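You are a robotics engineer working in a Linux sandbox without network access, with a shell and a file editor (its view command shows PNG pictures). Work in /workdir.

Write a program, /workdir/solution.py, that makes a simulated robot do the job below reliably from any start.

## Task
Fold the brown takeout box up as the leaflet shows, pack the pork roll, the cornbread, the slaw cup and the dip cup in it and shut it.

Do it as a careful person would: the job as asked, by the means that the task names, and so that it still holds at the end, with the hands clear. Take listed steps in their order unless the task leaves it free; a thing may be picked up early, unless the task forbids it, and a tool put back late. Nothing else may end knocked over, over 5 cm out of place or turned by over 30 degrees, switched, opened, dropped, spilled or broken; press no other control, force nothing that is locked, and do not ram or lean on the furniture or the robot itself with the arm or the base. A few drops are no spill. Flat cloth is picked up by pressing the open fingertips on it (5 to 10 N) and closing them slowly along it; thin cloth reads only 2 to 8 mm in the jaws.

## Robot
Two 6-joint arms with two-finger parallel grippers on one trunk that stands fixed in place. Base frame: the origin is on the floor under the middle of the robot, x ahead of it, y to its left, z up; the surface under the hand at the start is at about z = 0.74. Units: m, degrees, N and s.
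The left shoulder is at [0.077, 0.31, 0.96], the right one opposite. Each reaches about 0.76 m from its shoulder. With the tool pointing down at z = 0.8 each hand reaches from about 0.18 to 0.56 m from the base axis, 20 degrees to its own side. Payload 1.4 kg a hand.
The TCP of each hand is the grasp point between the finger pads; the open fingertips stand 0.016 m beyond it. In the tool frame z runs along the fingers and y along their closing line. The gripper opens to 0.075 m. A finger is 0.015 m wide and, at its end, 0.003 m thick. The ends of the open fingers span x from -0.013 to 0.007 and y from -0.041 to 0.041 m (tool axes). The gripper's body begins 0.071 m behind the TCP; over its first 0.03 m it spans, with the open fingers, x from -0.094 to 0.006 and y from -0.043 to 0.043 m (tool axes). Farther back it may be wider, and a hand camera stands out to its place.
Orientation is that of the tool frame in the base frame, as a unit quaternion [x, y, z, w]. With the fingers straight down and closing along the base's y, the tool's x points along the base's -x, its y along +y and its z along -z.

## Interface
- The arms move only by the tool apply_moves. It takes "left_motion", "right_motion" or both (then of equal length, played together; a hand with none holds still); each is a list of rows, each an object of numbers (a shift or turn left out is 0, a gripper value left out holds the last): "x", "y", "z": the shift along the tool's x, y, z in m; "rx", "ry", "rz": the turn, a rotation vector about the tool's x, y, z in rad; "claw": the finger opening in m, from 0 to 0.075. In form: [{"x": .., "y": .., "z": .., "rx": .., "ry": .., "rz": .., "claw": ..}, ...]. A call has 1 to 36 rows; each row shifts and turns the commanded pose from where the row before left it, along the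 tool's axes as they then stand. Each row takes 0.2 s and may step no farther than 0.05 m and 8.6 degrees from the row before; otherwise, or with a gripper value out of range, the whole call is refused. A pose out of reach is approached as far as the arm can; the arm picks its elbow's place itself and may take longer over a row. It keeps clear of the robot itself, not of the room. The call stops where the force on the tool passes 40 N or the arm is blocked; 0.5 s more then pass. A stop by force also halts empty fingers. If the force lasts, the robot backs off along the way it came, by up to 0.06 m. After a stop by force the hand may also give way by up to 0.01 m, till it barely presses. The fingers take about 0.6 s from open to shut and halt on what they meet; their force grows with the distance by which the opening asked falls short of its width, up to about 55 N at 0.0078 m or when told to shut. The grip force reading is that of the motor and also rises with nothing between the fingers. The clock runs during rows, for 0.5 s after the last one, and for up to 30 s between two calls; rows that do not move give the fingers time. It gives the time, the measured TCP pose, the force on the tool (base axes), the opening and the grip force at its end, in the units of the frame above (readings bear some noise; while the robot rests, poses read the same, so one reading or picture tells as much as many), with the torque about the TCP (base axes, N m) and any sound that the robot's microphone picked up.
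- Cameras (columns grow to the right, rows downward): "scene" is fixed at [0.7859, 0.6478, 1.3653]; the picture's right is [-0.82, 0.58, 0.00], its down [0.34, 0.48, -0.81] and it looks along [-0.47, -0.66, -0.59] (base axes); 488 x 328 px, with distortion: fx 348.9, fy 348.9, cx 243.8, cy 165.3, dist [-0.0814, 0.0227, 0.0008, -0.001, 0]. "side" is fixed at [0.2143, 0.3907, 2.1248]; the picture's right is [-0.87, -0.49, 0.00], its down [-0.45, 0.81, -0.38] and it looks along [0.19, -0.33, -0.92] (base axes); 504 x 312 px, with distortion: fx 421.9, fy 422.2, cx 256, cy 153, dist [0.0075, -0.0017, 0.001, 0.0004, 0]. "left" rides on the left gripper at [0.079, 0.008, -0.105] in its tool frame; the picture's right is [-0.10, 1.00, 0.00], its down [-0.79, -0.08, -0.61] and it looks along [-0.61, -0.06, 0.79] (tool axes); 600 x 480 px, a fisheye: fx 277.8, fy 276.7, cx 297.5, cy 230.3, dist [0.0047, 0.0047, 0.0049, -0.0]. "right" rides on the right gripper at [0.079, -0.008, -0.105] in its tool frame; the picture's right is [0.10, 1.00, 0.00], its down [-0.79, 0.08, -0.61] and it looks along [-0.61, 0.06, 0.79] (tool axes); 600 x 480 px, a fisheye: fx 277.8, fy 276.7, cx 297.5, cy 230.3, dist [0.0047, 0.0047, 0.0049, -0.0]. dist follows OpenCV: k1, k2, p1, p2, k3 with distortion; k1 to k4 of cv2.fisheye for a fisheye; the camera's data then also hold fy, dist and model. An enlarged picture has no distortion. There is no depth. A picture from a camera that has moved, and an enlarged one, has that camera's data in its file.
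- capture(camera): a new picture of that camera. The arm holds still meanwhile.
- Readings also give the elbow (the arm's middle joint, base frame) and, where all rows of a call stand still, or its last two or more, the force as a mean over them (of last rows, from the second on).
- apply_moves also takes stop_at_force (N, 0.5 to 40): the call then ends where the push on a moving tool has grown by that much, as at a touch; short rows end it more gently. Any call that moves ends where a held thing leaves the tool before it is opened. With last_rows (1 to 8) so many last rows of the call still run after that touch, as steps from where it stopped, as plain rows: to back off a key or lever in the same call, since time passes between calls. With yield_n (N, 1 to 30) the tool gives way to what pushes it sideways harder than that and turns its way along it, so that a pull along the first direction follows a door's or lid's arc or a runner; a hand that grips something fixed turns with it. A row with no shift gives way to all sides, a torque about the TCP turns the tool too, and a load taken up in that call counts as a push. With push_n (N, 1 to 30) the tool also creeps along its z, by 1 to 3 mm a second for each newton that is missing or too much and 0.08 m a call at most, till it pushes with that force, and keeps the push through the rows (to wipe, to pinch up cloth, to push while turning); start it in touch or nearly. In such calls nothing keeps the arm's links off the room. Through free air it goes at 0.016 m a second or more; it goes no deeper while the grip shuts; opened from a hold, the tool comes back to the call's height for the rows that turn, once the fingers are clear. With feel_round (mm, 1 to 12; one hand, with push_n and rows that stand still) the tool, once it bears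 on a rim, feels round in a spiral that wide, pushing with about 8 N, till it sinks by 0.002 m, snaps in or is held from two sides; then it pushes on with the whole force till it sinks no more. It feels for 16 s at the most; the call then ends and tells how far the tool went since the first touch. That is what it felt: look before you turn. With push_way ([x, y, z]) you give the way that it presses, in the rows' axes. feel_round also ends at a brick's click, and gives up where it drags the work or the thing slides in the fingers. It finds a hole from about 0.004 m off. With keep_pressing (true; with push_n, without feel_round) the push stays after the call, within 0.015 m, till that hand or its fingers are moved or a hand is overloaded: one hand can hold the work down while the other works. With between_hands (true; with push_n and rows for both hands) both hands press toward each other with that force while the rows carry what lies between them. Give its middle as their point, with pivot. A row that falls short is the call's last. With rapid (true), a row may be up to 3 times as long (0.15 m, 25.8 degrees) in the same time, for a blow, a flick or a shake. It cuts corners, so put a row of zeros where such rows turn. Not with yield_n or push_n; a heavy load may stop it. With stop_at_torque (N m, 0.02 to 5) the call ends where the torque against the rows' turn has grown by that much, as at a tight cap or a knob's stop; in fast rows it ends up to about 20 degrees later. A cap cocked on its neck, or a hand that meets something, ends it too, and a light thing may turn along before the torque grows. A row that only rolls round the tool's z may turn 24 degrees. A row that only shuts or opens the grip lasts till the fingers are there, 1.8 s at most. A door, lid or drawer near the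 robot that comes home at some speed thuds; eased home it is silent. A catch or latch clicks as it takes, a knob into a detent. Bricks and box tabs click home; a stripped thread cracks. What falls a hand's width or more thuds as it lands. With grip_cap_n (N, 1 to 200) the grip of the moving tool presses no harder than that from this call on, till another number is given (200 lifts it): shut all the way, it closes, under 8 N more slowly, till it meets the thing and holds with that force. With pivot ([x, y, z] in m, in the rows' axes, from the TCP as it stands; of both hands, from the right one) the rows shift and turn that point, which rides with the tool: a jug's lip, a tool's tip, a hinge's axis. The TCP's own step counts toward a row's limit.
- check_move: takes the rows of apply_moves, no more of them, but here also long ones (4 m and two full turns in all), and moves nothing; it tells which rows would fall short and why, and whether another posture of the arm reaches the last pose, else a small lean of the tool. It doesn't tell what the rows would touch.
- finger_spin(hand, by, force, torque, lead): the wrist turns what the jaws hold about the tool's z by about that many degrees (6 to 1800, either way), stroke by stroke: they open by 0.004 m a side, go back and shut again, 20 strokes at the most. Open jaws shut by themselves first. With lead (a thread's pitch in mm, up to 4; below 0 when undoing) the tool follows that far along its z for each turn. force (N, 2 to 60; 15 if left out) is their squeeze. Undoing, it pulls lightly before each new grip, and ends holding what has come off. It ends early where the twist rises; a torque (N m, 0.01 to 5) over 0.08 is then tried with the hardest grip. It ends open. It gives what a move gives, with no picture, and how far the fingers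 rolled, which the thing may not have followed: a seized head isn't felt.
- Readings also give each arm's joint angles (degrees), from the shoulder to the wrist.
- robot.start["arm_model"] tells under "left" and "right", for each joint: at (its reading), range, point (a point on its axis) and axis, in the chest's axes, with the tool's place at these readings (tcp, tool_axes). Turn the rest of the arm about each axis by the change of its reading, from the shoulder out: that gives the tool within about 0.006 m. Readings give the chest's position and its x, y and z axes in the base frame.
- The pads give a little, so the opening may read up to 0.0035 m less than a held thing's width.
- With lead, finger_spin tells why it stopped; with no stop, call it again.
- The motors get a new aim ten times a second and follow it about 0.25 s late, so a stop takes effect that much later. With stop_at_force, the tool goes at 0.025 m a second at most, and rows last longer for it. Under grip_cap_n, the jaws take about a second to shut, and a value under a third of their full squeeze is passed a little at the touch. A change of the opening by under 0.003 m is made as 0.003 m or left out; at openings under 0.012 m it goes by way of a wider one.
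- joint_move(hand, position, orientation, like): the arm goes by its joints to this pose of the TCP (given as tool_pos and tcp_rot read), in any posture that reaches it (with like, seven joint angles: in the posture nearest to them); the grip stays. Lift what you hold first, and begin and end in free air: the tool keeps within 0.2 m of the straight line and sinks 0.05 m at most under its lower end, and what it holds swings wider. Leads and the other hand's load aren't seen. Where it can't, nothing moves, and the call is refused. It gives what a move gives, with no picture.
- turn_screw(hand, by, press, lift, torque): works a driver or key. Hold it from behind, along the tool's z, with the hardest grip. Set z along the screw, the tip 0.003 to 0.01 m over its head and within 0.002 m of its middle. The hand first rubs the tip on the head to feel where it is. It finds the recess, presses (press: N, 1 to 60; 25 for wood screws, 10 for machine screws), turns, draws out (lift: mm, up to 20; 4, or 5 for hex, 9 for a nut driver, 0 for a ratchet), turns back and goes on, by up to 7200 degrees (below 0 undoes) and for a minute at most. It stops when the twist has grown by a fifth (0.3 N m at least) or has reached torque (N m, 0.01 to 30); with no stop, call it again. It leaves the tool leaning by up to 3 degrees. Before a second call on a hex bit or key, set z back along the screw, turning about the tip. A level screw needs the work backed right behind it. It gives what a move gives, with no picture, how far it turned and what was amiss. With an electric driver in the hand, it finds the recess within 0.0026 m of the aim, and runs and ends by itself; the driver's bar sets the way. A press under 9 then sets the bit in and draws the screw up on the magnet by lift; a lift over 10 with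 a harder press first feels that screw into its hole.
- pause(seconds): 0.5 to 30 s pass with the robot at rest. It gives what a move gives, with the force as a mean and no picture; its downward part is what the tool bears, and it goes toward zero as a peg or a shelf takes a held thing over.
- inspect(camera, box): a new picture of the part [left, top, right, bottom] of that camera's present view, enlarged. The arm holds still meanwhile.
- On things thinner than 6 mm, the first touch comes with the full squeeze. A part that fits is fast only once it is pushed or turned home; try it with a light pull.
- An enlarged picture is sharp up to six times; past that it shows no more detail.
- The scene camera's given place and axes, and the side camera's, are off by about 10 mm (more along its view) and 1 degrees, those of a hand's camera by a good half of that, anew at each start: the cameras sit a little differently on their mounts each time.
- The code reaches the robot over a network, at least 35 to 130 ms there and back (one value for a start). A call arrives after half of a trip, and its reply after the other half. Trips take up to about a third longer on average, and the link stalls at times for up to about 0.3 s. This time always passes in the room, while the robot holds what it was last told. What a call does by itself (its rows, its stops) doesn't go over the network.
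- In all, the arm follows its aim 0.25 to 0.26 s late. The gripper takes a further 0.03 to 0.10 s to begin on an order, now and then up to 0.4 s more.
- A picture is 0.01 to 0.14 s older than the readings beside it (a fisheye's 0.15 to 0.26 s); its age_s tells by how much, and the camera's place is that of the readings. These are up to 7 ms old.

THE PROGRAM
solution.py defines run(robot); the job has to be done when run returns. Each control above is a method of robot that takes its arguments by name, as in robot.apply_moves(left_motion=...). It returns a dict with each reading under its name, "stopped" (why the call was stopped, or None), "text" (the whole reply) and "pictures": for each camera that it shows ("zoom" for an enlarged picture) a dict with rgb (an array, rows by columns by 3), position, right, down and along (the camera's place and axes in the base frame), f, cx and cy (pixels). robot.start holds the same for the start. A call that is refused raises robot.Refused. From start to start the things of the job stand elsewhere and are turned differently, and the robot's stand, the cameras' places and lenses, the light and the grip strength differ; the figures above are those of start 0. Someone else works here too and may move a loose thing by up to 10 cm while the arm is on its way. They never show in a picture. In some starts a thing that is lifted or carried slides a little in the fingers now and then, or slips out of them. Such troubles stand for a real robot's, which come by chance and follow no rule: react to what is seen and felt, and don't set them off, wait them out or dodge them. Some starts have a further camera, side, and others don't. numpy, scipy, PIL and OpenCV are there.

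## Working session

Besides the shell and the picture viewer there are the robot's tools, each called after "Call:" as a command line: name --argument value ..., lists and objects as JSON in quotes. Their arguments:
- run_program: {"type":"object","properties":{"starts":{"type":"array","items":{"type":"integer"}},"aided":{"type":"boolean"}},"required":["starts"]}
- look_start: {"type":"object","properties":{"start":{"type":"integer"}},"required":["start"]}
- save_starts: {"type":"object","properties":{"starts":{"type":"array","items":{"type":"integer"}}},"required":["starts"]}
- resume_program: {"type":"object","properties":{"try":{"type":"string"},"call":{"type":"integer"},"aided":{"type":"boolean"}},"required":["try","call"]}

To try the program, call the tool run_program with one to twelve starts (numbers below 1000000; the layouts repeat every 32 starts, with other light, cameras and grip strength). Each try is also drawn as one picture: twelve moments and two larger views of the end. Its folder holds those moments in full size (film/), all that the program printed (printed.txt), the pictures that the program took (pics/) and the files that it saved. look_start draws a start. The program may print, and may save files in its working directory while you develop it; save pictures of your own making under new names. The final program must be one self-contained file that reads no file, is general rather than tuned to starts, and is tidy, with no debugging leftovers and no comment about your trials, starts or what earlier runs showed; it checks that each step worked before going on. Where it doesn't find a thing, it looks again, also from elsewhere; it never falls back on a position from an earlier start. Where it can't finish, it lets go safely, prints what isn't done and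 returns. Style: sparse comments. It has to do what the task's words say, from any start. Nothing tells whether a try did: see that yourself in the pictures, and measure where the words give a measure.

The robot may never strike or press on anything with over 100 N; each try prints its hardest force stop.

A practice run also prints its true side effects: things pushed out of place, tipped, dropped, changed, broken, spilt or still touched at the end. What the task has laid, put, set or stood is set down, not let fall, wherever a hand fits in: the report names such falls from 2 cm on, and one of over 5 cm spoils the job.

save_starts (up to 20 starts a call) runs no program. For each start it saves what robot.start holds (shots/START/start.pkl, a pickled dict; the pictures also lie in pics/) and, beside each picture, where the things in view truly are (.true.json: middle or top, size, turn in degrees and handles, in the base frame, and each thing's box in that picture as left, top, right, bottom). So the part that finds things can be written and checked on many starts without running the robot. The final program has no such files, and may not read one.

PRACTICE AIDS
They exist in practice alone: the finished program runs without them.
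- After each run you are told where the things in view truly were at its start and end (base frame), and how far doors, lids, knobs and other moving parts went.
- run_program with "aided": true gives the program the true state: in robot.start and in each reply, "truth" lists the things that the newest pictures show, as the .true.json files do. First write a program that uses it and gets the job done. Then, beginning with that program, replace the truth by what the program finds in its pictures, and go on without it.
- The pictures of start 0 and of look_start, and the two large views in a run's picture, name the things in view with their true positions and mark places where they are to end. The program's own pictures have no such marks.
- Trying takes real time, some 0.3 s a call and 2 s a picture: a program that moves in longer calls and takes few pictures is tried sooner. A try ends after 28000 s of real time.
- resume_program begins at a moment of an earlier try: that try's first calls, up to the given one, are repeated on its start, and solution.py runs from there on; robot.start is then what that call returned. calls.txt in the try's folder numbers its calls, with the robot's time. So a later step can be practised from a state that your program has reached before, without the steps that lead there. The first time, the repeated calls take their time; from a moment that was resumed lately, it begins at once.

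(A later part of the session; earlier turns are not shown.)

```bash
cd /workdir && cat src/b_model* src/f_cell*
```

```text
def mirrored(points):
    return [(-x, y) for x, y in points[::-1]]


def both_halves(points):
    return points + mirrored(points)


def make_panels():
    """Parent, hinge point, way out from the hinge and outline of each panel on the flat blank."""
    ear = [(104.8, 88.3), (152.5, 88.3), (152.5, 128), (142.3, 147.7), (104.8, 147.7)]
    wing = [(97, 150.7), (106, 152.4), (115, 158.7), (124, 169), (133, 182.7), (141.5, 200.4), (141.5, 293), (97, 310)]
    side = [(101.6, -88.8), (154.4, -88.8), (154.4, 88.8), (101.6, 88.8)]
    table = {
        'base': (None, (0, 0), (0, 1), both_halves([(101.6, -91.5), (101.6, 91.8)])),
        'front': ('base', (0, -91.5), (0, -1), both_halves([(102.6, -144.6), (102.6, -91.5)])),
        'top': ('front', (0, -144.6), (0, -1), both_halves([(99, -151.3), (99, -144.6)])),
        'inner': ('top', (0, -151.3), (0, -1), both_halves([(95.9, -202), (98.7, -151.3)])),
        'back': ('base', (0, 91.8), (0, 1), both_halves([(101.1, 91.8), (101.1, 144.7)])),
        'lid': ('back', (0, 144.7), (0, 1), both_halves([(97.2, 144.7), (97.2, 317.6)])),
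        'flap': ('lid', (0, 317.6), (0, 1), both_halves([(91.5, 317.6), (80, 362)])),
    }
    for name, s, turn in (('near', 1, list), ('far', -1, mirrored)):
        table[name] = 'base', (s * 101.6, 0), (s, 0), turn(side)
        table[name + ' back ear'] = name, (s * 128.6, 88.3), (0, 1), turn(ear)
        table[name + ' front ear'] = name, (s * 128.6, -88.3), (0, -1), turn([(x, -y) for x, y in ear[::-1]])
        table[name + ' wing'] = 'lid', (s * 97, 247), (s, 0), turn(wing)
    return {name: (parent, vec(*hinge, 0) / 1000, vec(*out, 0), np.c_[outline, np.zeros(len(outline))] / 1000)
            for name, (parent, hinge, out, outline) in table.items()}


PANELS = make_panels()


def rim_of(outline, gap):
    """Points along a convex outline that runs anticlockwise, and the ways out from them."""
    points, ways = [], []
    for a, b in zip(outline, np.roll(outline, -1, 0)):
        count = int(round(norm(b - a) / gap))
        points += [a + (b - a) * (k + 0.5) / count for k in range(count)]
        ways += [np.cross(unit(b - a), UP)] * count
    return np.array(points), np.array(ways)


def sides_of(outline):
    """Rows (a, b, c) for which a x + b y + c is the distance outside each side."""
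    ways = np.cross(unit(np.roll(outline, -1, 0) - outline), UP)
    return np.resize(np.c_[ways[:, :2], -(ways * outline).sum(1)], (8, 3))


def lineage(name):
    return [name] + lineage(PANELS[name][0]) if PANELS[name][0] else []


NAMES = list(PANELS)
SIDES = np.array([sides_of(panel[3]) for panel in PANELS.values()])
CARRIES = np.array([[hinge in lineage(name) for hinge in NAMES] for name in NAMES])
RIMS = [rim_of(panel[3], 0.009) for panel in PANELS.values()]
RIM, RIM_OUT = (np.concatenate(part) for part in zip(*RIMS))
OWNER = np.repeat(np.arange(len(NAMES)), [len(rim[0]) for rim in RIMS])


def across(P, eye, along, out):
    """Ways out from edges, square to them and to the lines of sight."""
    N = unit(np.cross(along, P - eye))
    return N * np.sign((N * out).sum(-1))[:, None]


class Placed:
    """Something that stands on the table."""

    floor = TABLE

    def __init__(self, x, y, yaw):
        self.set(x, y, yaw)

    def set(self, x, y, yaw):
        self.c, self.yaw, self.R = vec(x, y, self.floor), yaw, rz(yaw)

    @property
    def pose(self):
        return vec(*self.c[:2], self.yaw)

    def w(self, *p):
        return self.c + np.array(p[0] if len(p) == 1 else p, float) @ self.R.T

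    def b(self, p):
        return (p - self.c) @ self.R


class Box(Placed):
    tint = 'card'

    def __init__(self, x, y, yaw, angles=None):
        super().__init__(x, y, yaw)
        self.angles = dict.fromkeys(PANELS, 0.0) | (angles or {})

    def bent(self, angles):
        return Box(*self.pose, self.angles | angles)

    def moved(self, pose):
        return Box(*pose, self.angles)

    def place(self, name, above=None):
        """Turn and shift that carry the panel from the flat blank to where it is."""
        parent, hinge, out, _ = PANELS[name]
        if parent is None:
            return self.R, self.c + UP * CARD / 2
        R, t = above or self.place(parent)
        turned = R @ expm(vec(out[1], -out[0], 0) * np.radians(self.angles[name]))
        return turned, t + (R - turned) @ hinge

    def places(self):
        found = {}
        for name, panel in PANELS.items():
            found[name] = self.place(name, found.get(panel[0]))
        return [np.array(part) for part in zip(*found.values())]

    def hinge(self, name):
        """Middle of the hinge, and the panel's axes: out from the hinge, along it, off the inner face."""
        R, t = self.place(name)
        _, hinge, out, _ = PANELS[name]
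        return t + R @ hinge, R @ np.array([out, (-out[1], out[0], 0), UP]).T

    def slab(self, name, place=None):
        R, t = place or self.place(name)
        outline = PANELS[name][3]
        low, high = outline.min(0), outline.max(0)
        return t + R @ (low + high) / 2, R, (high - low + UP * CARD) / 2

    def slabs(self, skip=()):
        """The panels that stand up from the table."""
        slabs = [self.slab(name, place) for name, place in zip(NAMES, zip(*self.places())) if name not in skip]
        return [s for s in slabs if s[0][2] > TABLE + CARD]

    def shape(self):
        return [self.slab(name, place) for name, place in zip(NAMES, zip(*self.places()))]

    def rim(self):
        R, t = self.places()
        return np.einsum('nij,nj->ni', R[OWNER], RIM) + t[OWNER]

    def edges(self, eye, picked=slice(None)):
        """The panels' outlines as seen from there: points, ways out, and whether card lies before or behind them."""
        R, t = self.places()
        rim, rim_out, owner = RIM[picked], RIM_OUT[picked], OWNER[picked]
        local = np.einsum('pji,pj->pi', R, eye - t)
        sight = local[owner] - rim
        face = np.sign(sight[:, 2]) * -np.sign((sight * rim_out).sum(1))
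        out, up = np.einsum('nij,nj->ni', R[owner], rim_out), R[owner, :, 2]
        P = np.einsum('nij,nj->ni', R[owner], rim) + t[owner] + up * face[:, None] * CARD / 2
        N = across(P, eye, np.cross(up, out), out + up * face[:, None])
        rays = (P + N * 0.003 - eye) @ R
        depth = -local[:, None, 2] / (rays[..., 2] + 1e-12)
        hit = ((local[:, None] + rays * depth[..., None] + UP) @ SIDES.transpose(0, 2, 1)).max(-1) < 0.001
        hit[owner, np.arange(len(owner))] = False
        return P, N, (hit & (depth < 0.992)).any(0), hit.any(0)

    def contour(self, eye):
        P, N, _, backed = self.edges(eye)
        return P[~backed], N[~backed], OWNER[~backed]

    def marks(self, eye, gap):
        """Tints, the points where they should show or not, and the weights of these."""
        P, N, _ = self.contour(eye if self.slabs() else self.c + 100 * UP)
        P, N = (a[::len(a) // (30 if gap > 0.03 else 60) + 1] for a in (P, N))
        N = N * gap * np.resize([0.5, 1.4, 0.9], (len(N), 1))
        return [('card', P - N, 1.2), ('card', P + N, -0.8)]


class Leaflet(Placed):
    FOOT, HALF, HEIGHT, TILT = vec(0, -0.0965, 0.002), 0.21, 0.297, rx(62.5)
    DRAWINGS = (-0.098, 0.052, 0.025), (0.102, 0.045, 0.022), (0.152, 0.143, 0.015), (-0.148, 0.222, 0.01)

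    def sheet(self, u, v):
        return self.w(self.FOOT + np.stack(np.broadcast_arrays(u, v, 0), -1) @ self.TILT.T)

    def slabs(self):
        sheet = self.sheet(0, self.HEIGHT / 2), self.R @ self.TILT, vec(self.HALF + 0.01, self.HEIGHT / 2 + 0.01, 0.012)
        return [sheet, (self.w(0, 0.01, 0.01), self.R, vec(self.HALF, 0.095, 0.01))]

    def marks(self, eye, gap):
        def border(out, top):
            u, v = np.linspace(-0.19, 0.19, 10), np.linspace(0.02, top, 5)
            return np.r_[self.sheet(u, -out), self.sheet(self.HALF + out, v), self.sheet(-self.HALF - out, v)]

        brown = [self.sheet(u + r * cosd(a), v + r * sind(a)) for u, v, r in self.DRAWINGS for a in (45, 135, 225, 315)]
        white = self.sheet(*np.meshgrid((-0.18, -0.02, 0.04, 0.17), (0.03, 0.07))).reshape(-1, 3)
        return [('paper', np.r_[border(-min(gap, 0.015), 0.28), white], 1), ('paper', border(gap, 0.1), -0.7), ('card', np.array(brown), 1.5)]


class Food(Placed):
    KINDS = {'pork roll': ('card', 0.125, 0.052, 0.038), 'cornbread': ('yellow', 0.052, 0.052, 0.034),
             'slaw cup': ('green', 0.056, 0.056, 0.04), 'dip cup': ('red', 0.05, 0.05, 0.032)}

    def __init__(self, name, x, y, yaw, floor=TABLE):
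        self.name, self.floor, self.tint, self.size = name, floor, self.KINDS[name][0], vec(*self.KINDS[name][1:])
        self.round, self.long = 'cup' in name, name == 'pork roll'
        self.wide, self.loose = min(WIDE, self.size[1] + 0.022), self.size[1] + 0.009
        super().__init__(x, y, yaw)

    def slabs(self):
        middle, half = self.c + UP * self.size[2] / 2, self.size / 2
        return [(middle, rz(a), half * [0.98, 0.55, 1]) for a in (0, 60, 120)] if self.round else [(middle, self.R, half)]

    def balls(self):
        spots = self.w(np.outer((-0.037, 0, 0.037) if self.long else (0,), (1, 0, 0)) + UP * 0.02)
        return spots, np.full(len(spots), self.size[1] / 2 + 0.005 * (not self.round))

    def turns(self):
        """Turns after which it looks the same."""
        return np.arange(0, 360, 15 if self.round else 180 if self.long else 90)

    def grips(self):
        """Fingertip places and tool axes in its own frame, for each turn and each kind of grip, and the drawbacks of the kinds."""
        alongs = (0, -0.02, 0.02, -0.04, 0.04) if self.long else (0, -0.006) if self.round else (0, -0.012, -0.022)
        pitch, side, along = combos(np.arange(-30, 56, 6.0), (0, -10, 10, -20, 20), alongs)
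        Rs = rx(side) @ ry(-pitch) @ frame(-UP, vec(-1, 0, 0))
        low = 0.008 + lowest(Rs, self.size[1] + 0.012)
        depth = np.clip(self.size[2] * 0.55 - low, 0.004, 0.01)
        tips = np.c_[along, 0 * along, np.maximum(low, self.size[2] * 0.3)] + Rs[..., 2] * [1, 1, 0] * depth[:, None]
        flaws = np.abs(pitch) / 250 + np.abs(side) / 50 + np.abs(along) * (15 if self.long else 30)
        return tips @ rz(-self.turns()), rz(self.turns())[:, None] @ Rs, flaws

    def corners(self):
        """Corners of its coloured part: the whole of it, or the pork roll's label."""
        x, y, top = self.size * [0.5, 0.5, 1]
        if self.round:
            return np.concatenate([hor(np.arange(0, 360, 15)) * x * r + UP * z for r, z in ((1, top - 0.001), (1, top - 0.003), (0.8, 0))])
        ends = [(0.0255, 0.0105, top)] if self.long else [(x - a, y - b, z) for z in (0.002, top - 0.002) for a, b in ((0.003, 0.0005), (0.0005, 0.003))]
        return np.array([(i * a, j * b, z) for a, b, z in ends for i in (1, -1) for j in (1, -1)])

    def marks(self, eye, gap):
        P = self.w(self.corners())
        Q = (P - eye) @ frame(P.mean(0) - eye, vec(1, 0.3, 0))
        Q = np.float32(Q[:, :2] / Q[:, 2:] * norm(eye - self.c) * 1000)
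        hull = cv2.convexHull(Q, returnPoints=False)[:, 0]
        hull = np.r_[hull, hull[0]]
        done = np.r_[0, np.cumsum(norm(np.diff(Q[hull], axis=0)))]
        A, B = (np.stack([np.interp((np.arange(36) + share) / 36 * done[-1], done, v) for v in P[hull].T], 1) for share in (0.45, 0.55))
        N = across(A, eye, B - A, A - P.mean(0)) * np.resize([0.5, 1.4, 0.9], (36, 1))
        inside, outside = A - N * min(gap, 0.005), A + N * gap
        if self.long:
            foil = self.w([(x, y, self.size[2]) for x in (-0.05, -0.038, 0.038, 0.05) for y in (-0.012, 0, 0.012)])
            return [('card', inside, 1.2), ('card', outside, -0.8), ('paper', foil, 0.8), ('card', foil, -0.8)]
        if self.round:
            return [((self.tint, 'paper'), inside, 0.6), (self.tint, inside, 0.6), (self.tint, outside, -0.8)]
        return [('card', inside, 0.5), ('card', outside, -0.3 * (self.floor == TABLE)), ('yellow', inside, 0.7), ('yellow', outside, -0.7)]


class Table:
    def __init__(self, yaw, reaches):
        self.yaw, self.outs, self.reaches = yaw, hor(yaw + np.arange(0, 360, 90)), reaches

    def bear(self, P):
        """Puts the edges that weren't seen just beyond these points, which are known to lie on the table."""
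        least = (P @ self.outs.T).max(0)
        self.reaches = np.where(self.reaches > least - 0.02, self.reaches, least + 0.03)

    def inside(self, P):
        """How far the points lie within the table's edges."""
        return (self.reaches - P @ self.outs.T).min(-1)


def span(name):
    _, hinge, out, outline = PANELS[name]
    return ((outline - hinge) @ out).max() + (span('inner') if name == 'top' else 0)


def hand_balls(width):
    """Balls that fill the hand, in the tool's axes from the fingertip; the tips come first."""
    balls = []
    for depth, count in ((2, 2), (8, 3), (15, 3), (23, 4), (32, 4), (43, 4), (55, 4), (68, 4)):
        r = max(1.5, np.interp(depth, (0, 28, 68), (2, 6.5, 23.5)) / 2)
        for x in np.linspace(6 - r, -7 - 0.93 * depth + r, count):
            balls += [(x, s * (width * 500 + r), -depth, r) for s in (1, -1)]
    balls += [(x, y, -88, 15) for x in (-8, -32, -56, -82) for y in (-30, 0, 30)]
    balls += [(-45, 0, -125, 32), (-45, 0, -165, 30), (-82, 0, -116, 17), (85, 0, -132, 20)] + [(x, 0, -134, 8) for x in (5, 25, 45)]
    return np.array(balls) / 1000


WRIST_BALLS = np.array([(-70, 0, 78, 33), (-70, 0, 55, 31), (-25, 0, 66, 32), (-3, 0, 10, 47)]) / 1000
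FOREARM_BALLS = np.array([(0, 0, -42, 40), (0, 0, -100, 35), (0, 0, -150, 38), (0, 0, -195, 48), (10, 0, -240, 70)]) / 1000


FINGERS = 56


def body(name, q, width=0.0):
    pts, R = links(name, q)
    swing, slope = rz(q[..., 0]), q[..., 1] + q[..., 2]
    parts = (pts[4], R, hand_balls(width)), (pts[2], swing @ ry(slope + q[..., 3]), WRIST_BALLS), (pts[2], swing @ ry(slope), FOREARM_BALLS)
    centres = [p[..., None, :] + balls[:, :3] @ np.swapaxes(axes, -1, -2) for p, axes, balls in parts]
    return np.concatenate(centres, -2).astype(np.float32), np.concatenate([balls[:, 3] for _, _, balls in parts]).astype(np.float32)


def coarse(centres, radii):
    keep = (radii > 0.0075) | (np.arange(len(radii)) < 2)
    return centres[..., keep, :], radii[keep]


def bulk(centres, radii):
    keep = np.nonzero(radii > 0.0195)[0]
    return centres[..., keep, :], radii[keep]


def slab_gap(centres, radii, slabs):
    flat = centres.reshape(-1, 3).T
    gap = np.ones(flat.shape[1], np.float32)
    for middle, R, half in slabs:
        d = np.abs(np.float32(R.T) @ flat - np.float32(middle @ R)[:, None]) - np.float32(half)[:, None]
        gap = np.minimum(gap, np.sqrt((np.maximum(d, 0) ** 2).sum(0)) + np.minimum(d.max(0), 0))
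    return (gap.reshape(centres.shape[:-1]) - radii).min(-1)


def ball_gap(centres, radii, others, other_radii):
    flat = centres.reshape(-1, 3)
    pairs = (-2 * others) @ flat.T
    pairs += (others ** 2).sum(1)[:, None] + np.float32(1e-6)
    pairs += (flat ** 2).sum(1)
    np.sqrt(np.abs(pairs, out=pairs), out=pairs)
    pairs -= other_radii[:, None]
    return (pairs.min(0).reshape(centres.shape[:-1]) - radii).min(-1)


def jut(R, way, width=0.0):
    """How far the chisel-shaped tips stand out that way from the point between them."""
    d = way @ R
    return np.maximum(0.006 * d[..., 0], -0.007 * d[..., 0]) + (width / 2 + 0.002) * np.abs(d[..., 1])


def lowest(R, width=0.0):
    return jut(R, -UP, width)


TRUNK = [(vec(*middle), np.eye(3), vec(*half)) for middle, half in (
    ((0.03, 0, 0.826), (0.134, 0.435, 0.035)), ((0, 0, 0.9), (0.14, 0.12, 0.06)),
    ((0.06, 0.3, 0.94), (0.055, 0.05, 0.1)), ((0.06, -0.3, 0.94), (0.055, 0.05, 0.1)))]


RAIL = np.array([(x, y, z, 16) for x, z in ((-5, -92), (-12, -110)) for y in (-60, -40, -20, 0, 20, 40, 60)]) / 1000


def screen(name, q, width):
    """Balls that cover all of the arm that a camera may see."""
    centres, radii = body(name, q, width)
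    pts, R = links(name, q)
    rail, upper = pts[4][..., None, :] + RAIL[:, :3] @ np.swapaxes(R, -1, -2), np.linspace(pts[0], pts[1], 7, axis=-2)
    return np.concatenate([centres, rail, upper], -2), np.concatenate([radii, RAIL[:, 3], np.full(7, 0.05)])


# How unsure the places of a fixed camera and of a hand's camera are, in metres and radians.
ROUGH, FINE = ((0.012, 0.02), (0.012, 0.07)), ((0.0005, 0.001), (0.002, 0.006))
REACHES = 0.04, 0.025, 0.015, 0.008, 0.004, 0.002


class Cell:
    """What is known of the things on the table, and the moves and pictures by which it is learnt."""

    def __init__(self, robot):
        self.robot, self.lenses = robot, robot.start['pictures']
        self.arms = Arm(robot, 'right'), Arm(robot, 'left')
        self.arms[0].other, self.arms[1].other = self.arms[::-1]
        self.gains = {name: balance(picture) for name, picture in self.lenses.items()}
        self.fixed = {name: told_pose(picture) for name, picture in self.lenses.items() if name not in SIDE}
        self.box, self.leaflet, self.table = Box(0.4, 0, 180), None, None
        self.foods, self.packed, self.focus = {}, {}, vec(0, 0.05, 0.02)

    def contents(self, box):
        return [Food(name, *box.w(x, y, 0)[:2], box.yaw + turn, TABLE + CARD) for name, (x, y, turn) in self.packed.items()]

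    def things(self, but=(), box=None):
        """The slabs that the arms must keep off; till all is surveyed, they are taken generously."""
        slabs = self.leaflet.slabs() if self.leaflet else []
        if not self.table:
            return [(middle, R, half + 0.025) for middle, R, half in slabs] + [(vec(0.5, 0, TABLE), np.eye(3), vec(1, 1, 0.045))]
        return slabs + [slab for food in [*self.foods.values(), *self.contents(box or self.box)] if food.name not in but for slab in food.slabs()]

    def balls(self, arm):
        return cloud(arm, arm.q, ik(arm.name, *arm.cmd)[0], arm.claw)

    def way_to(self, arm, tip, R, claw=0.0, other=None):
        way = route(arm, arm.q, arm.joints(tip, R), self.box, self.things(), other or self.balls(arm.other), max(claw, arm.claw))
        return np.r_[[arm.q], way]

    def travel(self, arm, tip, R, claw=0.0, way=None):
        if arm.adrift:
            arm.resync()
        arm.shift, arm.bias, arm.burden = ZERO, np.zeros(6), ZERO
        arm.take_stock()
        way = self.way_to(arm, tip, R, claw) if way is None else way
        arm.path([Point(*pose, claw=claw) for pose in thin(arm, way)], step=0.048, turn=8.4, grip_cap_n=200)

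    def rest(self, arm, target, others=()):
        other = [np.concatenate(part) for part in zip(bulk(*self.balls(arm.other)), *others)]
        q = plan_rest(arm, self.lenses[arm.name], target, self.box, self.things(), [eye for eye, _ in self.fixed.values()], other)
        self.travel(arm, *arm.pose(q), arm.claw)
        arm.watched = target

    def watch(self, arms=None, target=None):
        target = self.box.w(self.focus) if target is None else target
        for arm in arms or sorted(self.arms, key=lambda a: -a.pos[2]):
            if arm.watched is None or norm(arm.watched - target) > 0.1:
                self.rest(arm, target)

    def make_way(self, arm, balls):
        if ball_gap(*self.balls(arm), *balls) < 0.06:
            self.rest(arm, self.box.w(self.focus), [bulk(*balls)])

    def clear_for(self, arm, poses):
        """Gets the other arm out of the way of this one's points."""
        q = np.array([arm.joints(*point[:2]) for point in poses])
        self.make_way(arm.other, cloud(arm, q, [loaded(arm.name, a, point[2]) for a, point in zip(q, poses)], WIDE))

    def shot(self, name, doubts=FINE, zoom=None, picture=None):
        """A new picture; of a fixed camera, the part that shows the given points."""
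        arm = {arm.name: arm for arm in self.arms}.get(name)
        eye, R = arm.camera(arm.q) if arm else self.fixed[name]
        if zoom is not None and not arm:
            uv, size = project(self.lenses[name], (zoom - eye) @ R), np.array(self.lenses[name]['rgb'].shape[1::-1])
            part = np.r_[np.clip(uv.min(0) - 10, 0, size - 60), np.clip(uv.max(0) + 10, 60, size)]
            picture = self.robot.inspect(camera=name, box=part.astype(int).tolist())['pictures']['zoom']
        picture = picture or self.robot.capture(camera=name)['pictures'][name]
        balls = [np.concatenate(part) for part in zip(*(a.body(a.q, a.width, screen) for a in self.arms))]
        return Shot(picture, (eye, R), doubts[bool(arm)], self.gains[name], balls, TRUNK)

    def shots(self, P, hands=None):
        return [self.shot(name, zoom=P) for name in [*self.fixed, *(arm.name for arm in hands or self.arms)]]

    def around(self, margin):
        return np.concatenate([self.box.rim() + way * margin for way in (UP, *hor(vec(0, 90, 180, 270)))])

    def find_things(self):
        """Finds the blank and the leaflet roughly, from other places if need be."""
        shots = [self.shot(name, ROUGH, picture=picture) for name, picture in self.lenses.items()]
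        for y, turn in ((0.42, 20), (0.22, 0), (0.32, 45), (None, None)):
            box = find_blank(shots)
            self.leaflet = find_leaflet(shots) if box else None
            if self.leaflet:
                self.box = box
                return
            for arm in self.arms if y else ():
                self.travel(arm, vec(0.27, y * SIDE[arm.name], 1.0), rz(-turn * SIDE[arm.name]) @ frame(lean(0, 15), hor(180)), WIDE)
            shots = [self.shot(name, ROUGH) for name in self.lenses]
        raise Failed('the blank and its leaflet are not to be seen')

    def fingertips(self, arm, pictures):
        """The pixels of the open fingers' tips on which several pictures agree."""
        tips = []
        for y in vec(-1, 1) * (arm.width / 2 + 0.0013):
            guess, lower = (arm.tip_pixel(pictures[0], y, arm.cal, back) for back in (0, 0.01))
            found = [find_fingertip(picture, self.gains[arm.name], guess, guess - lower) for picture in pictures]
            found = np.reshape([uv for uv in found if uv is not None], (-1, 2))
            log('   tips', arm.name, guess, (found - guess).T)  #D
            found = found[(norm(found - found[:, None]) < 1.5).sum(1) > max(1, len(found) / 2)]
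            tips += [(y, *np.median(found, 0))] if len(found) else []
        return tips

    def calibrate(self):
        """Learns each arm's errors from its camera's views of the blank."""
        views, pictures, tips = ({arm: [] for arm in self.arms} for _ in range(3))
        for count in (8, 4, 4):
            for arm in [arm for arm in self.arms if len(views[arm]) < 6 or not tips[arm]]:
                tour = plan_views(arm, self.lenses[arm.name], self.box, self.things(), count)
                self.make_way(arm.other, cloud(arm, tour, tour, WIDE))
                for q in tour:
                    self.travel(arm, *arm.pose(q), WIDE)
                    shot = self.shot(arm.name, ROUGH)
                    pictures[arm].append(shot.lens)
                    if refine(self.box, [shot], REACHES, ZERO)[0] >= 45:
                        views[arm].append((arm.q, self.box.b(shot.eye), self.box.R.T @ shot.R))
            if min(map(len, views.values())) >= 4:
                calibrate(self.arms, self.box, views, tips, self.lenses)
                tips = {arm: self.fingertips(arm, pictures[arm]) for arm in self.arms}
                note('views', views={a.name: views[a] for a in views}, tips={a.name: tips[a] for a in tips}, box=self.box.pose)  #D
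                misfit = calibrate(self.arms, self.box, views, tips, self.lenses)
                log('   misfit %.2f' % misfit, [len(v) for v in views.values()], self.box.pose * [1000, 1000, 1], *[a.cal / CAL_SIGMA for a in self.arms])  #D
                if misfit < 2 and all(len(views[arm]) >= 6 and tips[arm] for arm in self.arms):
                    return
        raise Failed('the hands\' cameras have seen too little of the blank')

    def survey(self):
        """Brings the cameras and the arms into one frame and finds all things in it."""
        self.find_things()
        self.calibrate()
        self.watch()
        for name in self.fixed:
            shot = self.shot(name, ROUGH, self.around(0.04))
            count = refine(self.box, [shot], REACHES, ZERO)[0]
            log('   fixed', name, count, (shot.eye - self.fixed[name][0]) * 1000, np.degrees(logm(shot.R @ self.fixed[name][1].T)))  #D
            self.fixed[name] = (shot.eye, shot.R) if count > 50 else None
        self.fixed = {name: pose for name, pose in self.fixed.items() if pose}
        shots = [self.shot(name) for name in [*self.fixed, *SIDE]]
        locate(self.leaflet, shots, (0.03, 0.03, 5), (0.02, 0.012, 0.008), 1000)
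        table = find_table(shots[:len(self.fixed)] or shots, self.box)
        self.find_foods(Food.KINDS, self.box.w(0, -0.36, 0), 0.3)
        table.bear(np.concatenate([self.box.w(PANELS['base'][3]), [self.leaflet.c]] + [food.balls()[0] for food in self.foods.values()]))
        self.table = table

    def spot(self, name, shots, near, spread, floor=TABLE):
        """Looks for one food in the pictures."""
        others = [slab for food in [*self.foods.values(), *self.contents(self.box)] if food.name != name for slab in food.slabs()]
        others += self.leaflet.slabs() + (self.box.shape() if name == 'pork roll' and floor == TABLE else [])
        found = find_food(name, [shot.without(others) for shot in shots], near, spread, self.box.slabs(), floor)
        note('food', name=name, shots=shots, near=near, spread=spread, others=others, floor=floor, found=found, box=self.box, leaflet=self.leaflet)  #D
        found = judge_food(self, name, found, near, spread, floor)  #D
        return found

    def find_foods(self, names, near, spread):
        """Finds the foods on the table round that place, else further off."""
        names = sorted(names, key=lambda name: name == 'pork roll')
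        for shift, wider in ((ZERO, 0), (vec(0, 0.15, 0), 0.1), (vec(0.1, -0.15, 0), 0.2), (vec(-0.1, 0, 0), 0.3)):
            self.watch(target=near + shift)
            shots = self.shots(near + hor(np.arange(0, 360, 45)) * (spread + wider))
            for name in list(names):
                self.foods.pop(name, None)
                found = self.spot(name, shots, near, spread + wider)
                if found:
                    self.foods[name] = found
                    names.remove(name)
            if not names:
                return
        raise Failed(f'the {names[0]} is not to be seen')

    def look(self, turned=(), spread=0.0, hands=None):
        """Fits the box to new pictures: its pose within the spread, and the hinges that may have turned far."""
        if not hands:
            self.watch()
        shots = [shot.without(self.things()) for shot in self.shots(self.around(spread + 0.02), hands)]
        note('look', shots=shots, box=self.box, turned=turned, spread=spread, things=self.things(), still=bool(hands))  #D
        seen = fit_box(self.box, shots, turned, spread) or fit_box(self.box, shots, turned, 0.13)
        seen = judge(self, seen)  #D
        if not seen:
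            raise Failed('the box is not to be made out')

    def glance(self, arm):
        """Checks from close by that the box is where it was, and takes up the arm's small error."""
        shot = self.shot(arm.name).without(self.things())
        note('glance', shots=[shot], box=self.box, things=self.things(), arm=arm.name, tip=arm.pos)  #D
        tip, box = (arm.pos - shot.eye) @ shot.R, self.box.bent({})
        count = refine(box, [shot], (0.008, 0.004, 0.002), ZERO, {name: 2 for name in NAMES if box.angles[name]})[0]
        share, seen = outline_share(box, [shot])
        log('   glance', arm.name, count, '%.2f' % share, seen, (shot.eye + shot.R @ tip - arm.pos) * 1000)  #D
        share = 1  #D
        if seen > 40 and share < 0.3:
            raise Failed('the box has moved')
        if count > 30:
            arm.shift = arm.shift + capped(shot.eye + shot.R @ tip - arm.pos, 0.005)
```

```bash
cd /workdir && cat src/c_see*
```

```text
def project(lens, Q):
    x, y, z, d = Q[..., 0], Q[..., 1], Q[..., 2], lens.get('dist')
    if lens.get('model') == 'fisheye':
        r = np.hypot(x, y)
        angle = np.arctan2(r, z)
        a2 = angle * angle
        scale = angle * (1 + a2 * (d[0] + a2 * (d[1] + a2 * (d[2] + a2 * d[3])))) / np.maximum(r, 1e-9)
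        u, v = x * scale, y * scale
    else:
        z = np.maximum(z, 1e-4)
        u, v = x / z, y / z
        if d is not None:
            r2 = np.minimum(u * u + v * v, 2)
            k = 1 + r2 * (d[0] + r2 * (d[1] + r2 * d[4]))
            u, v = u * k + 2 * d[2] * u * v + d[3] * (r2 + 2 * u * u), v * k + d[2] * (r2 + 2 * v * v) + 2 * d[3] * u * v
    return np.stack([lens['cx'] + lens['f'] * u, lens['cy'] + lens.get('fy', lens['f']) * v], -1)


def sights(lens, uv):
    """Near enough, the lines of sight of these pixels in the camera's axes."""
    xy = (uv - [lens['cx'], lens['cy']]) / lens['f']
    r = norm(xy)[..., None] + 1e-9
    if lens.get('model') == 'fisheye':
        angle = r / (1 + lens['dist'][0] * r * r)
        return np.concatenate([xy * np.sin(angle) / r, np.cos(angle)], -1)
    return unit(np.concatenate([xy, 1 + lens.get('dist', [0])[0] * r * r], -1))


def told_pose(picture):
    U, _, V = np.linalg.svd(np.array([picture['right'], picture['down'], picture['along']], float).T)
    return np.array(picture['position'], float), U @ V


def sample(image, uv):
    flat = np.float32(uv).reshape(-1, 2)
    rows = np.resize(flat, (len(flat) // 1024 + 1, 1024, 2))
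    values = cv2.remap(image, rows, None, cv2.INTER_LINEAR, borderValue=(np.nan,) * 4)
    return values.reshape(-1, *image.shape[2:])[:len(flat)].reshape(uv.shape[:-1] + image.shape[2:])


def ramp(x, low, high):
    return np.clip((x - low) / (high - low), 0, 1)


def pierce(eye, rays, slab):
    """How far along each ray the slab is met; infinite where it isn't."""
    middle, R, half = slab
    start, way = (eye - middle) @ R, rays @ R + 1e-9
    near, far = (-start / way - np.abs(half / way)).max(-1), (-start / way + np.abs(half / way)).min(-1)
    return np.where((far > near) & (near > 0), near, np.inf)


def balance(picture):
    """Gains that make grey things grey."""
    rgb = cv2.blur(np.float32(picture['rgb']), (5, 5))[::5, ::5].reshape(-1, 3)
    cast = np.log(rgb[(rgb.min(1) > 25) & (rgb.max(1) < 240)])
    cast -= cast.mean(1, keepdims=True)
    usual = np.median(cast, 0)
    for _ in range(3):
        usual = np.median(cast[norm(cast - usual) < 0.1], 0)
    return np.float32(np.exp(-usual))


class Shot:
    """A picture with its camera's place, how unsure that is, and what the robot hides in it."""

    def __init__(self, picture, pose, doubt, gains, balls, slabs):
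        self.lens, (self.eye, self.R), self.doubt = picture, pose, np.repeat(doubt, 3)
        self.rgb = cv2.GaussianBlur(np.float32(picture['rgb']), (0, 0), 0.8) * gains
        height, width = self.rgb.shape[:2]
        grid = np.stack(np.meshgrid(np.arange(2, width + 3, 6), np.arange(2, height + 3, 6)), -1)
        self.rays = np.float32(sights(picture, grid) @ self.R.T)
        offsets = np.float32(balls[0] - self.eye)
        spread = (balls[1] + 0.001 + 0.012 * norm(offsets)) / norm(offsets)
        hidden = (self.rays @ unit(offsets).T > np.sqrt(np.maximum(1 - spread ** 2, 0)) + (spread > 0.7)).any(-1)
        if picture.get('model') == 'fisheye':
            hidden |= norm(grid - [picture['cx'], picture['cy']]) > 1.05 * picture['f']
        self.hidden, self.maps = hidden | self.covered(slabs), {}
        self.args = picture.get('call'), pose, doubt, gains, balls  #D

    def covered(self, slabs):
        return np.any([np.isfinite(pierce(self.eye, self.rays, slab)) for slab in slabs], 0)

    def without(self, slabs=()):
        """A copy in which these slabs count as hidden, too."""
        shot = copy.copy(self)
        shot.hidden, shot.maps = self.hidden | self.covered(slabs), {}
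        return shot

    def uv(self, P):
        return project(self.lens, (P - self.eye.astype(P.dtype)) @ self.R.astype(P.dtype))

    def read(self, tint, P):
        """The value of one of the TINTS, or the greatest of several, at these points; not a number where they aren't seen."""
        if isinstance(tint, tuple):
            return np.max([self.read(one, P) for one in tint], 0)
        if tint not in self.maps:
            veil = self.hidden.repeat(6, 0).repeat(6, 1)[:self.rgb.shape[0], :self.rgb.shape[1]]
            self.maps[tint] = np.float32(np.where(veil, np.nan, TINTS[tint](*cv2.split(self.rgb))))
        return sample(self.maps[tint], self.uv(P))


def card(r, g, b):
    return ramp((r - b) / (r + g + b + 30), 0.04, 0.09)


TINTS = {
    'card': card,
    'warmth': lambda r, g, b: (r - b) / 40,
    'paper': lambda r, g, b: ramp(b / np.percentile(g[::8, ::8], 25).clip(45, 95), 1.15, 1.7) * (1 - card(r, g, b)),
    'light': lambda r, g, b: np.log(r + g + b + 30),
    'red': lambda r, g, b: ramp((r - 2 * g + b) / (r + g + b + 30), 0.025, 0.065),
    'yellow': lambda r, g, b: ramp((g - b) / (r + g + b + 30), 0.1, 0.135) * (r > g),
    'green': lambda r, g, b: np.maximum(ramp(np.minimum(g - b, 3 * (g - r)) / (r + g + b + 30), 0.02, 0.07), 0.6 * ramp(np.minimum(g, g + b - r + 40), 225, 240)),
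}
SHARP = {'card': 'warmth'}


def locate(thing, shots, spread, gaps, count=2000, screens=()):
    """Moves the thing to where its marks fit the pictures best, within the spread; tells how well they fit and how many are seen."""
    poses = thing.pose + RANDOM.uniform(-1, 1, (count, 3)) * spread
    poses[0], spread = thing.pose, vec(*spread) * 2.5 / count ** (1 / 3)
    for gap in gaps:
        score, seen = 0, 1e-9
        turns, places = np.float32(rz(-poses[:, 2])), np.float32(poses * [1, 1, 0] + UP * thing.floor)[:, None]
        for shot in shots:
            for tint, P, weight in thing.marks(shot.eye, gap):
                for slab in screens:
                    P = P[pierce(shot.eye, P - shot.eye, slab) > 1]
                values = shot.read(tint, np.float32(thing.b(P)) @ turns + places)
                score, seen = score + weight * np.nansum(2 * values - 1, 1), seen + abs(weight) * np.isfinite(values).sum(1)
        best = np.argsort(-score)[:30]
        thing.set(*poses[best[0]])
        poses = poses[best[(RANDOM.uniform(size=400) ** 2 * 30).astype(int)]] + RANDOM.normal(size=(400, 3)) * spread
        poses[0], spread = thing.pose, spread / 2
    return score[best[0]] / seen[best[0]], seen[best[0]]


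def find_edges(shot, tint, P, N, reach):
    """How far out from each point the tint falls off, and the size of a pixel there."""
    pixel = 0.001 / norm(shot.uv(P + N * 0.001) - shot.uv(P)).clip(0.05)
    half = int(np.clip(reach / np.median(pixel) / 0.7, 3, 22))
    step = np.maximum(reach / half, 0.5 * pixel)
    marks = np.arange(-half - 2, half + 3)
    profile = shot.read(SHARP.get(tint, tint), P[:, None] + N[:, None] * (step[:, None] * marks)[..., None])
    fall = np.nan_to_num(profile[:, :-4] + profile[:, 1:-3] - profile[:, 3:-1] - profile[:, 4:]) / 2
    k, rows = np.argmax(fall * (1 - 0.3 * np.abs(marks[2:-2]) / half), 1), np.arange(len(P))
    a, b, c = (fall[rows, np.clip(k + i, 0, 2 * half)] for i in (-1, 0, 1))
    offset = (k - half + np.clip(0.5 * (a - c) / np.minimum(a - 2 * b + c, -1e-6), -0.5, 0.5)) * step
    beyond = shot.read(tint, P + N * (offset + 3 * step)[:, None])
    return np.where((b > 0.2) & (k > 0) & (k < 2 * half) & (beyond < 0.6), offset, np.nan), pixel


def refine(thing, shots, reaches, free=(0.03, 0.03, 8), hinges=None):
    """Fits the thing's pose, the named hinges and the cameras' places to the outlines; tells how many points agree in each picture."""
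    hinges = hinges or {}
    own = 3 + len(hinges)
    sigma = np.concatenate([free, list(hinges.values())] + [shot.doubt for shot in shots]) + 1e-7
    done = np.zeros(len(sigma))
    for reach in reaches:
        rows, offsets, pixels, counts = [], [], [], []
        for k, shot in enumerate(shots):
            P, N, owner = thing.contour(shot.eye)
            offset, pixel = find_edges(shot, thing.tint, P, N, reach + 0.5 * shot.doubt[0])
            P, N, owner, pixel, offset = (a[np.isfinite(offset)] for a in (P, N, owner, pixel, offset))
            J = np.zeros((len(P), len(sigma)))
            J[:, :2], J[:, 2] = N[:, :2], np.radians(np.cross(P - thing.c, N)[:, 2])
            for i, name in enumerate(hinges):
                O, M = thing.hinge(name)
                J[:, 3 + i] = -np.radians(np.cross(P - O, N) @ M[:, 1]) * CARRIES[owner, NAMES.index(name)]
            J[:, own + 6 * k:own + 6 * k + 6] = -np.c_[N, np.cross(P - shot.eye, N)]
            rows.append(J * sigma)
            offsets.append(offset)
            pixels.append(pixel)
            counts.append(np.full(len(P), k))
        J, offset, pixel = (np.concatenate(a) for a in (rows, offsets, pixels))
        noise, error = np.hypot(0.6 * pixel, 0.0005), offset
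        for share in (1, 0.5, 0.25, 0.15, 0.15):
            scale = np.maximum(reach * share, noise)
            weight = 1 / (1 + (error / scale / 1.5) ** 2) ** 2 / scale ** 2
            x = np.linalg.solve(J.T @ (J * weight[:, None]) + np.eye(len(sigma)), J.T @ (weight * offset) - done)
            error = offset - J @ x
        done, x = done + x, x * sigma
        thing.set(*(thing.pose + x[:3]))
        for name, turn in zip(hinges, x[3:]):
            thing.angles[name] += turn
        for shot, change in zip(shots, x[own:].reshape(-1, 6)):
            shot.eye, shot.R = shot.eye + change[:3], expm(change[3:]) @ shot.R
    return np.bincount(np.concatenate(counts)[np.abs(error) < 2 * noise], minlength=len(shots))


def outline_share(box, shots):
    """The share of the box's visible outline at which the pictures show an edge, and how many points that is of."""
    found = seen = 0
    for shot in shots:
        P, N, _ = box.contour(shot.eye)
        offset, pixel = find_edges(shot, 'card', P, N, 0.005)
        shown = np.isfinite(shot.read('card', P - N * 0.006) + shot.read('card', P + N * 0.006))
        found, seen = found + (shown & (np.abs(offset) < np.maximum(0.002, pixel))).sum(), seen + shown.sum()
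    return found / max(seen, 1), seen


def evidence(box, name, picked, shots):
    """How well the picked edges, which that hinge carries, show in the pictures."""
    total, (O, M) = 0.0, box.hinge(name)
    for shot in shots:
        P, N, hidden, backed = box.edges(shot.eye, picked)
        inside, outside = (shot.read('card', P + N * gap) for gap in (-0.002, 0.002))
        light = shot.read('light', P[:, None] + N[:, None] * np.arange(-0.002, 0.0021, 0.001)[:, None])
        step = ramp(np.abs(light[:, 2:] - light[:, :-2]).max(1), 0.04, 0.2)
        value = np.where(backed, 0.7 * step + inside - 1.3, inside - outside - 0.5)
        total += np.nansum(value * ~hidden * ramp(norm(np.cross(P - O, M[:, 1])), 0.005, 0.035))
    return total


def scan(box, name, shots, expected, low, high, unknown):
    """The angle of the hinge that shows best, leaning a little toward the expected one."""
    picked = CARRIES[OWNER, NAMES.index(name)] & ~CARRIES[OWNER][:, [NAMES.index(n) for n in unknown]].any(1)
    angles = np.arange(low, high + 1, 1.0 if name in ('back', 'lid') else 2.0)
    scores = np.array([evidence(box.bent({name: angle}), name, picked, shots) for angle in angles])
    scan.last = angles, scores  #D
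    return angles[np.argmax(scores + 1.5 * np.exp(-((angles - expected) / 10) ** 2))]


def find_fingertip(picture, gains, guess, up):
    """The pixel of a dark finger's apex, if it stands before card."""
    k, r, up = 4, 20, unit(up)
    side = vec(-up[1], up[0])
    a, b = np.meshgrid(*[np.arange(-r * k, r * k + 1) / k] * 2)
    uv = guess + a[..., None] * side - b[..., None] * up
    rgb = sample(np.float32(picture['rgb']), uv) * gains
    red, brown = rgb[..., 0], card(*cv2.split(cv2.GaussianBlur(rgb, (0, 0), 0.8 * k)))
    low, high = np.percentile(red, (2, 60))
    count, labels, stats, _ = cv2.connectedComponentsWithStats(np.uint8(red < (low + high) / 2))
    if not high > low + 50 or count < 2:
        return None
    largest = 1 + np.argmax(stats[1:, 4])
    finger, top = labels == largest, stats[largest, 1]
    x = np.nonzero(finger[top:top + 3 * k])[1].mean()
    if not (5 * k < top < (2 * r - 10) * k and 7 * k < x < (2 * r - 7) * k and finger[-1].any() and finger[top + 8 * k].sum() < 19 * k):
        return None
    window = np.s_[top - 4 * k:top + 8 * k, int(x) - 7 * k:int(x) + 7 * k]
    around = cv2.dilate(np.uint8(finger), np.ones((4 * k + 1, 4 * k + 1)))[window] == 0
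    return guess + (x / k - r) * side - (top / k - r) * up if brown[window][around].min() > 0.5 else None


def find_blank(shots):
    """The flat blank, with the cameras' places fitted to it; None if it isn't seen."""
    rough = Box(0.45, 0, 0)
    locate(rough, shots, (0.3, 0.5, 180), (0.04, 0.035, 0.025), 9000)
    tries = []
    for box in (rough, Box(*rough.w(0, 0.15, 0)[:2], rough.yaw + 180)):
        copies = [copy.copy(shot) for shot in shots]
        locate(box, copies, (0.06, 0.06, 10), (0.025, 0.02, 0.015), 600)
        tries.append((refine(box, copies, (0.04, 0.025, 0.015, 0.008, 0.004, 0.002)).sum(), box, copies))
    (worse, *_), (count, box, copies) = sorted(tries, key=lambda t: t[0])
    shots[:] = copies
    log('   blank', count, worse)  #D
    return box if count > 100 and count > 1.2 * worse else None


def find_leaflet(shots):
    for _ in range(3):
        leaflet = Leaflet(0.6, 0, 0)
        fit, seen = locate(leaflet, shots, (0.4, 0.7, 180), (0.04, 0.03, 0.02, 0.012, 0.008), 15000)
        if fit > 0.45 and seen > 40:
            return leaflet
    return None


def find_food(name, shots, near, spread, screens, floor=TABLE):
    """The food, if it is seen within the spread round that place."""
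    kind = Food(name, 0, 0, 0)
    steps = np.arange(-spread - 0.05, spread + 0.05, 0.004)
    P = np.float32(np.stack(np.meshgrid(near[0] + steps, near[1] + steps, floor + kind.size[2] - 0.003), -1)[:, :, 0])
    values = np.float32([shot.read(kind.tint, P) for shot in shots])
    tint = np.nansum(values, 0) / np.float32(np.isfinite(values).sum(0) + 0.5)
    spots = cv2.GaussianBlur(tint, (0, 0), 1.7 if kind.long else 3) - cv2.GaussianBlur(tint, (0, 0), 8)
    spots *= np.abs(P - near)[..., :2].max(-1) < spread
    peaks = np.nonzero((spots >= cv2.dilate(spots, np.ones((11, 11)))) & (spots > max(0.08, 0.5 * spots.max())))
    turn, best = 0 if kind.round else kind.turns()[1] / 2, (0.45, None)
    for place in [near, *P[peaks][np.argsort(-spots[peaks])[:4]]]:
        food = Food(name, *place[:2], 0, floor)
        locate(food, shots, (0.012, 0.012, turn), (0.008,), 500, screens)
        fit, seen = locate(food, shots, (0.006, 0.006, turn / 3), (0.007, 0.005), 300, screens)
        food.fit = fit, seen  #D
        if fit > best[0] and seen > 25:
            best = fit, food
    if best[1]:
        locate(best[1], shots, (0.003, 0.003, turn / 10), (0.003, 0.002, 0.0015), 300, screens)
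    return best[1]


def find_table(shots, box):
    """The table's edges are the straight steps from dark to light round the blank."""
    def steps(azimuths, reach):
        out, along = hor(azimuths)[:, None, None], hor(azimuths + 90)[:, None, None]
        P = np.float32(box.c + out * reach[..., None, None] + along * np.arange(-0.6, 0.61, 0.04)[:, None])
        total = 0
        for shot, dark in zip(shots, darks):
            below = np.float32(((shot.eye - P) * out).sum(-1) > 0)[..., None] * np.float32(UP * 0.02)
            light = shot.read('light', P - below)
            total = total + np.nansum(np.clip((light[:, 2:] - light[:, :-2]) / 0.3, -1, 1) * (light[:, :-2] < dark + 0.6), -1)
        return total.max(1), np.take_along_axis(reach + 0 * azimuths[:, None], total.argmax(1)[:, None] + 1, 1)[:, 0]

    P, N, _ = box.contour(box.c + 100 * UP)
    darks = [np.nanmedian(np.r_[shot.read('light', P + N * 0.015), 5.4]) for shot in shots]
    yaws = box.yaw - 44 + np.arange(0, 360, 2.0)
    strength, reach = (a.reshape(4, -1) for a in steps(yaws, np.arange(0.06, 0.8, 0.012)[None]))
    k = np.argmax(strength.sum(0))
    turns, seen = yaws[k] + np.arange(-2, 2.1, 0.25), strength[:, k] > 8
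    fine = np.array([steps(turns + 90 * side, reach[side, k] + np.arange(-0.03, 0.031, 0.003)[None]) for side in range(4)])
    i = np.argmax(seen @ fine[:, 0])
    table = Table(turns[i] if seen.any() else box.yaw, np.where(seen, fine[:, 1, i], -np.inf))
    table.reaches += table.outs @ box.c
    log('   table', strength[:, k].round(), table.yaw, table.reaches * 1000)  #D
    return table


def fit_box(box, shots, turned, spread):
    """Fits the box's pose and hinges to the pictures; tells whether they agree with it."""
    trial, shots = box.bent({}), [copy.copy(shot) for shot in shots]
    if spread:
        locate(trial, shots, (spread, spread, 250 * spread), (0.025, 0.015, 0.008) if spread > 0.05 else (0.012, 0.008), int(30000 * spread))
        refine(trial, shots, (0.012, 0.006))
    for k, name in enumerate(turned):
        trial.angles[name] = scan(trial, name, shots, trial.angles[name], -50 if name.endswith(' ear') else 0, 130, [n for n in turned[k + 1:] if name in lineage(n)])
    refine(trial, shots, (0.008, 0.004, 0.002), hinges={name: 4 for name in NAMES if trial.angles[name] and name != 'inner'})
    share, seen = outline_share(trial, shots)
    log('   fit %.2f' % share, seen)  #D
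    if share < 0.7 or seen < 60:
        return False
    box.set(*trial.pose)
    box.angles.update(trial.angles)
    return True
```

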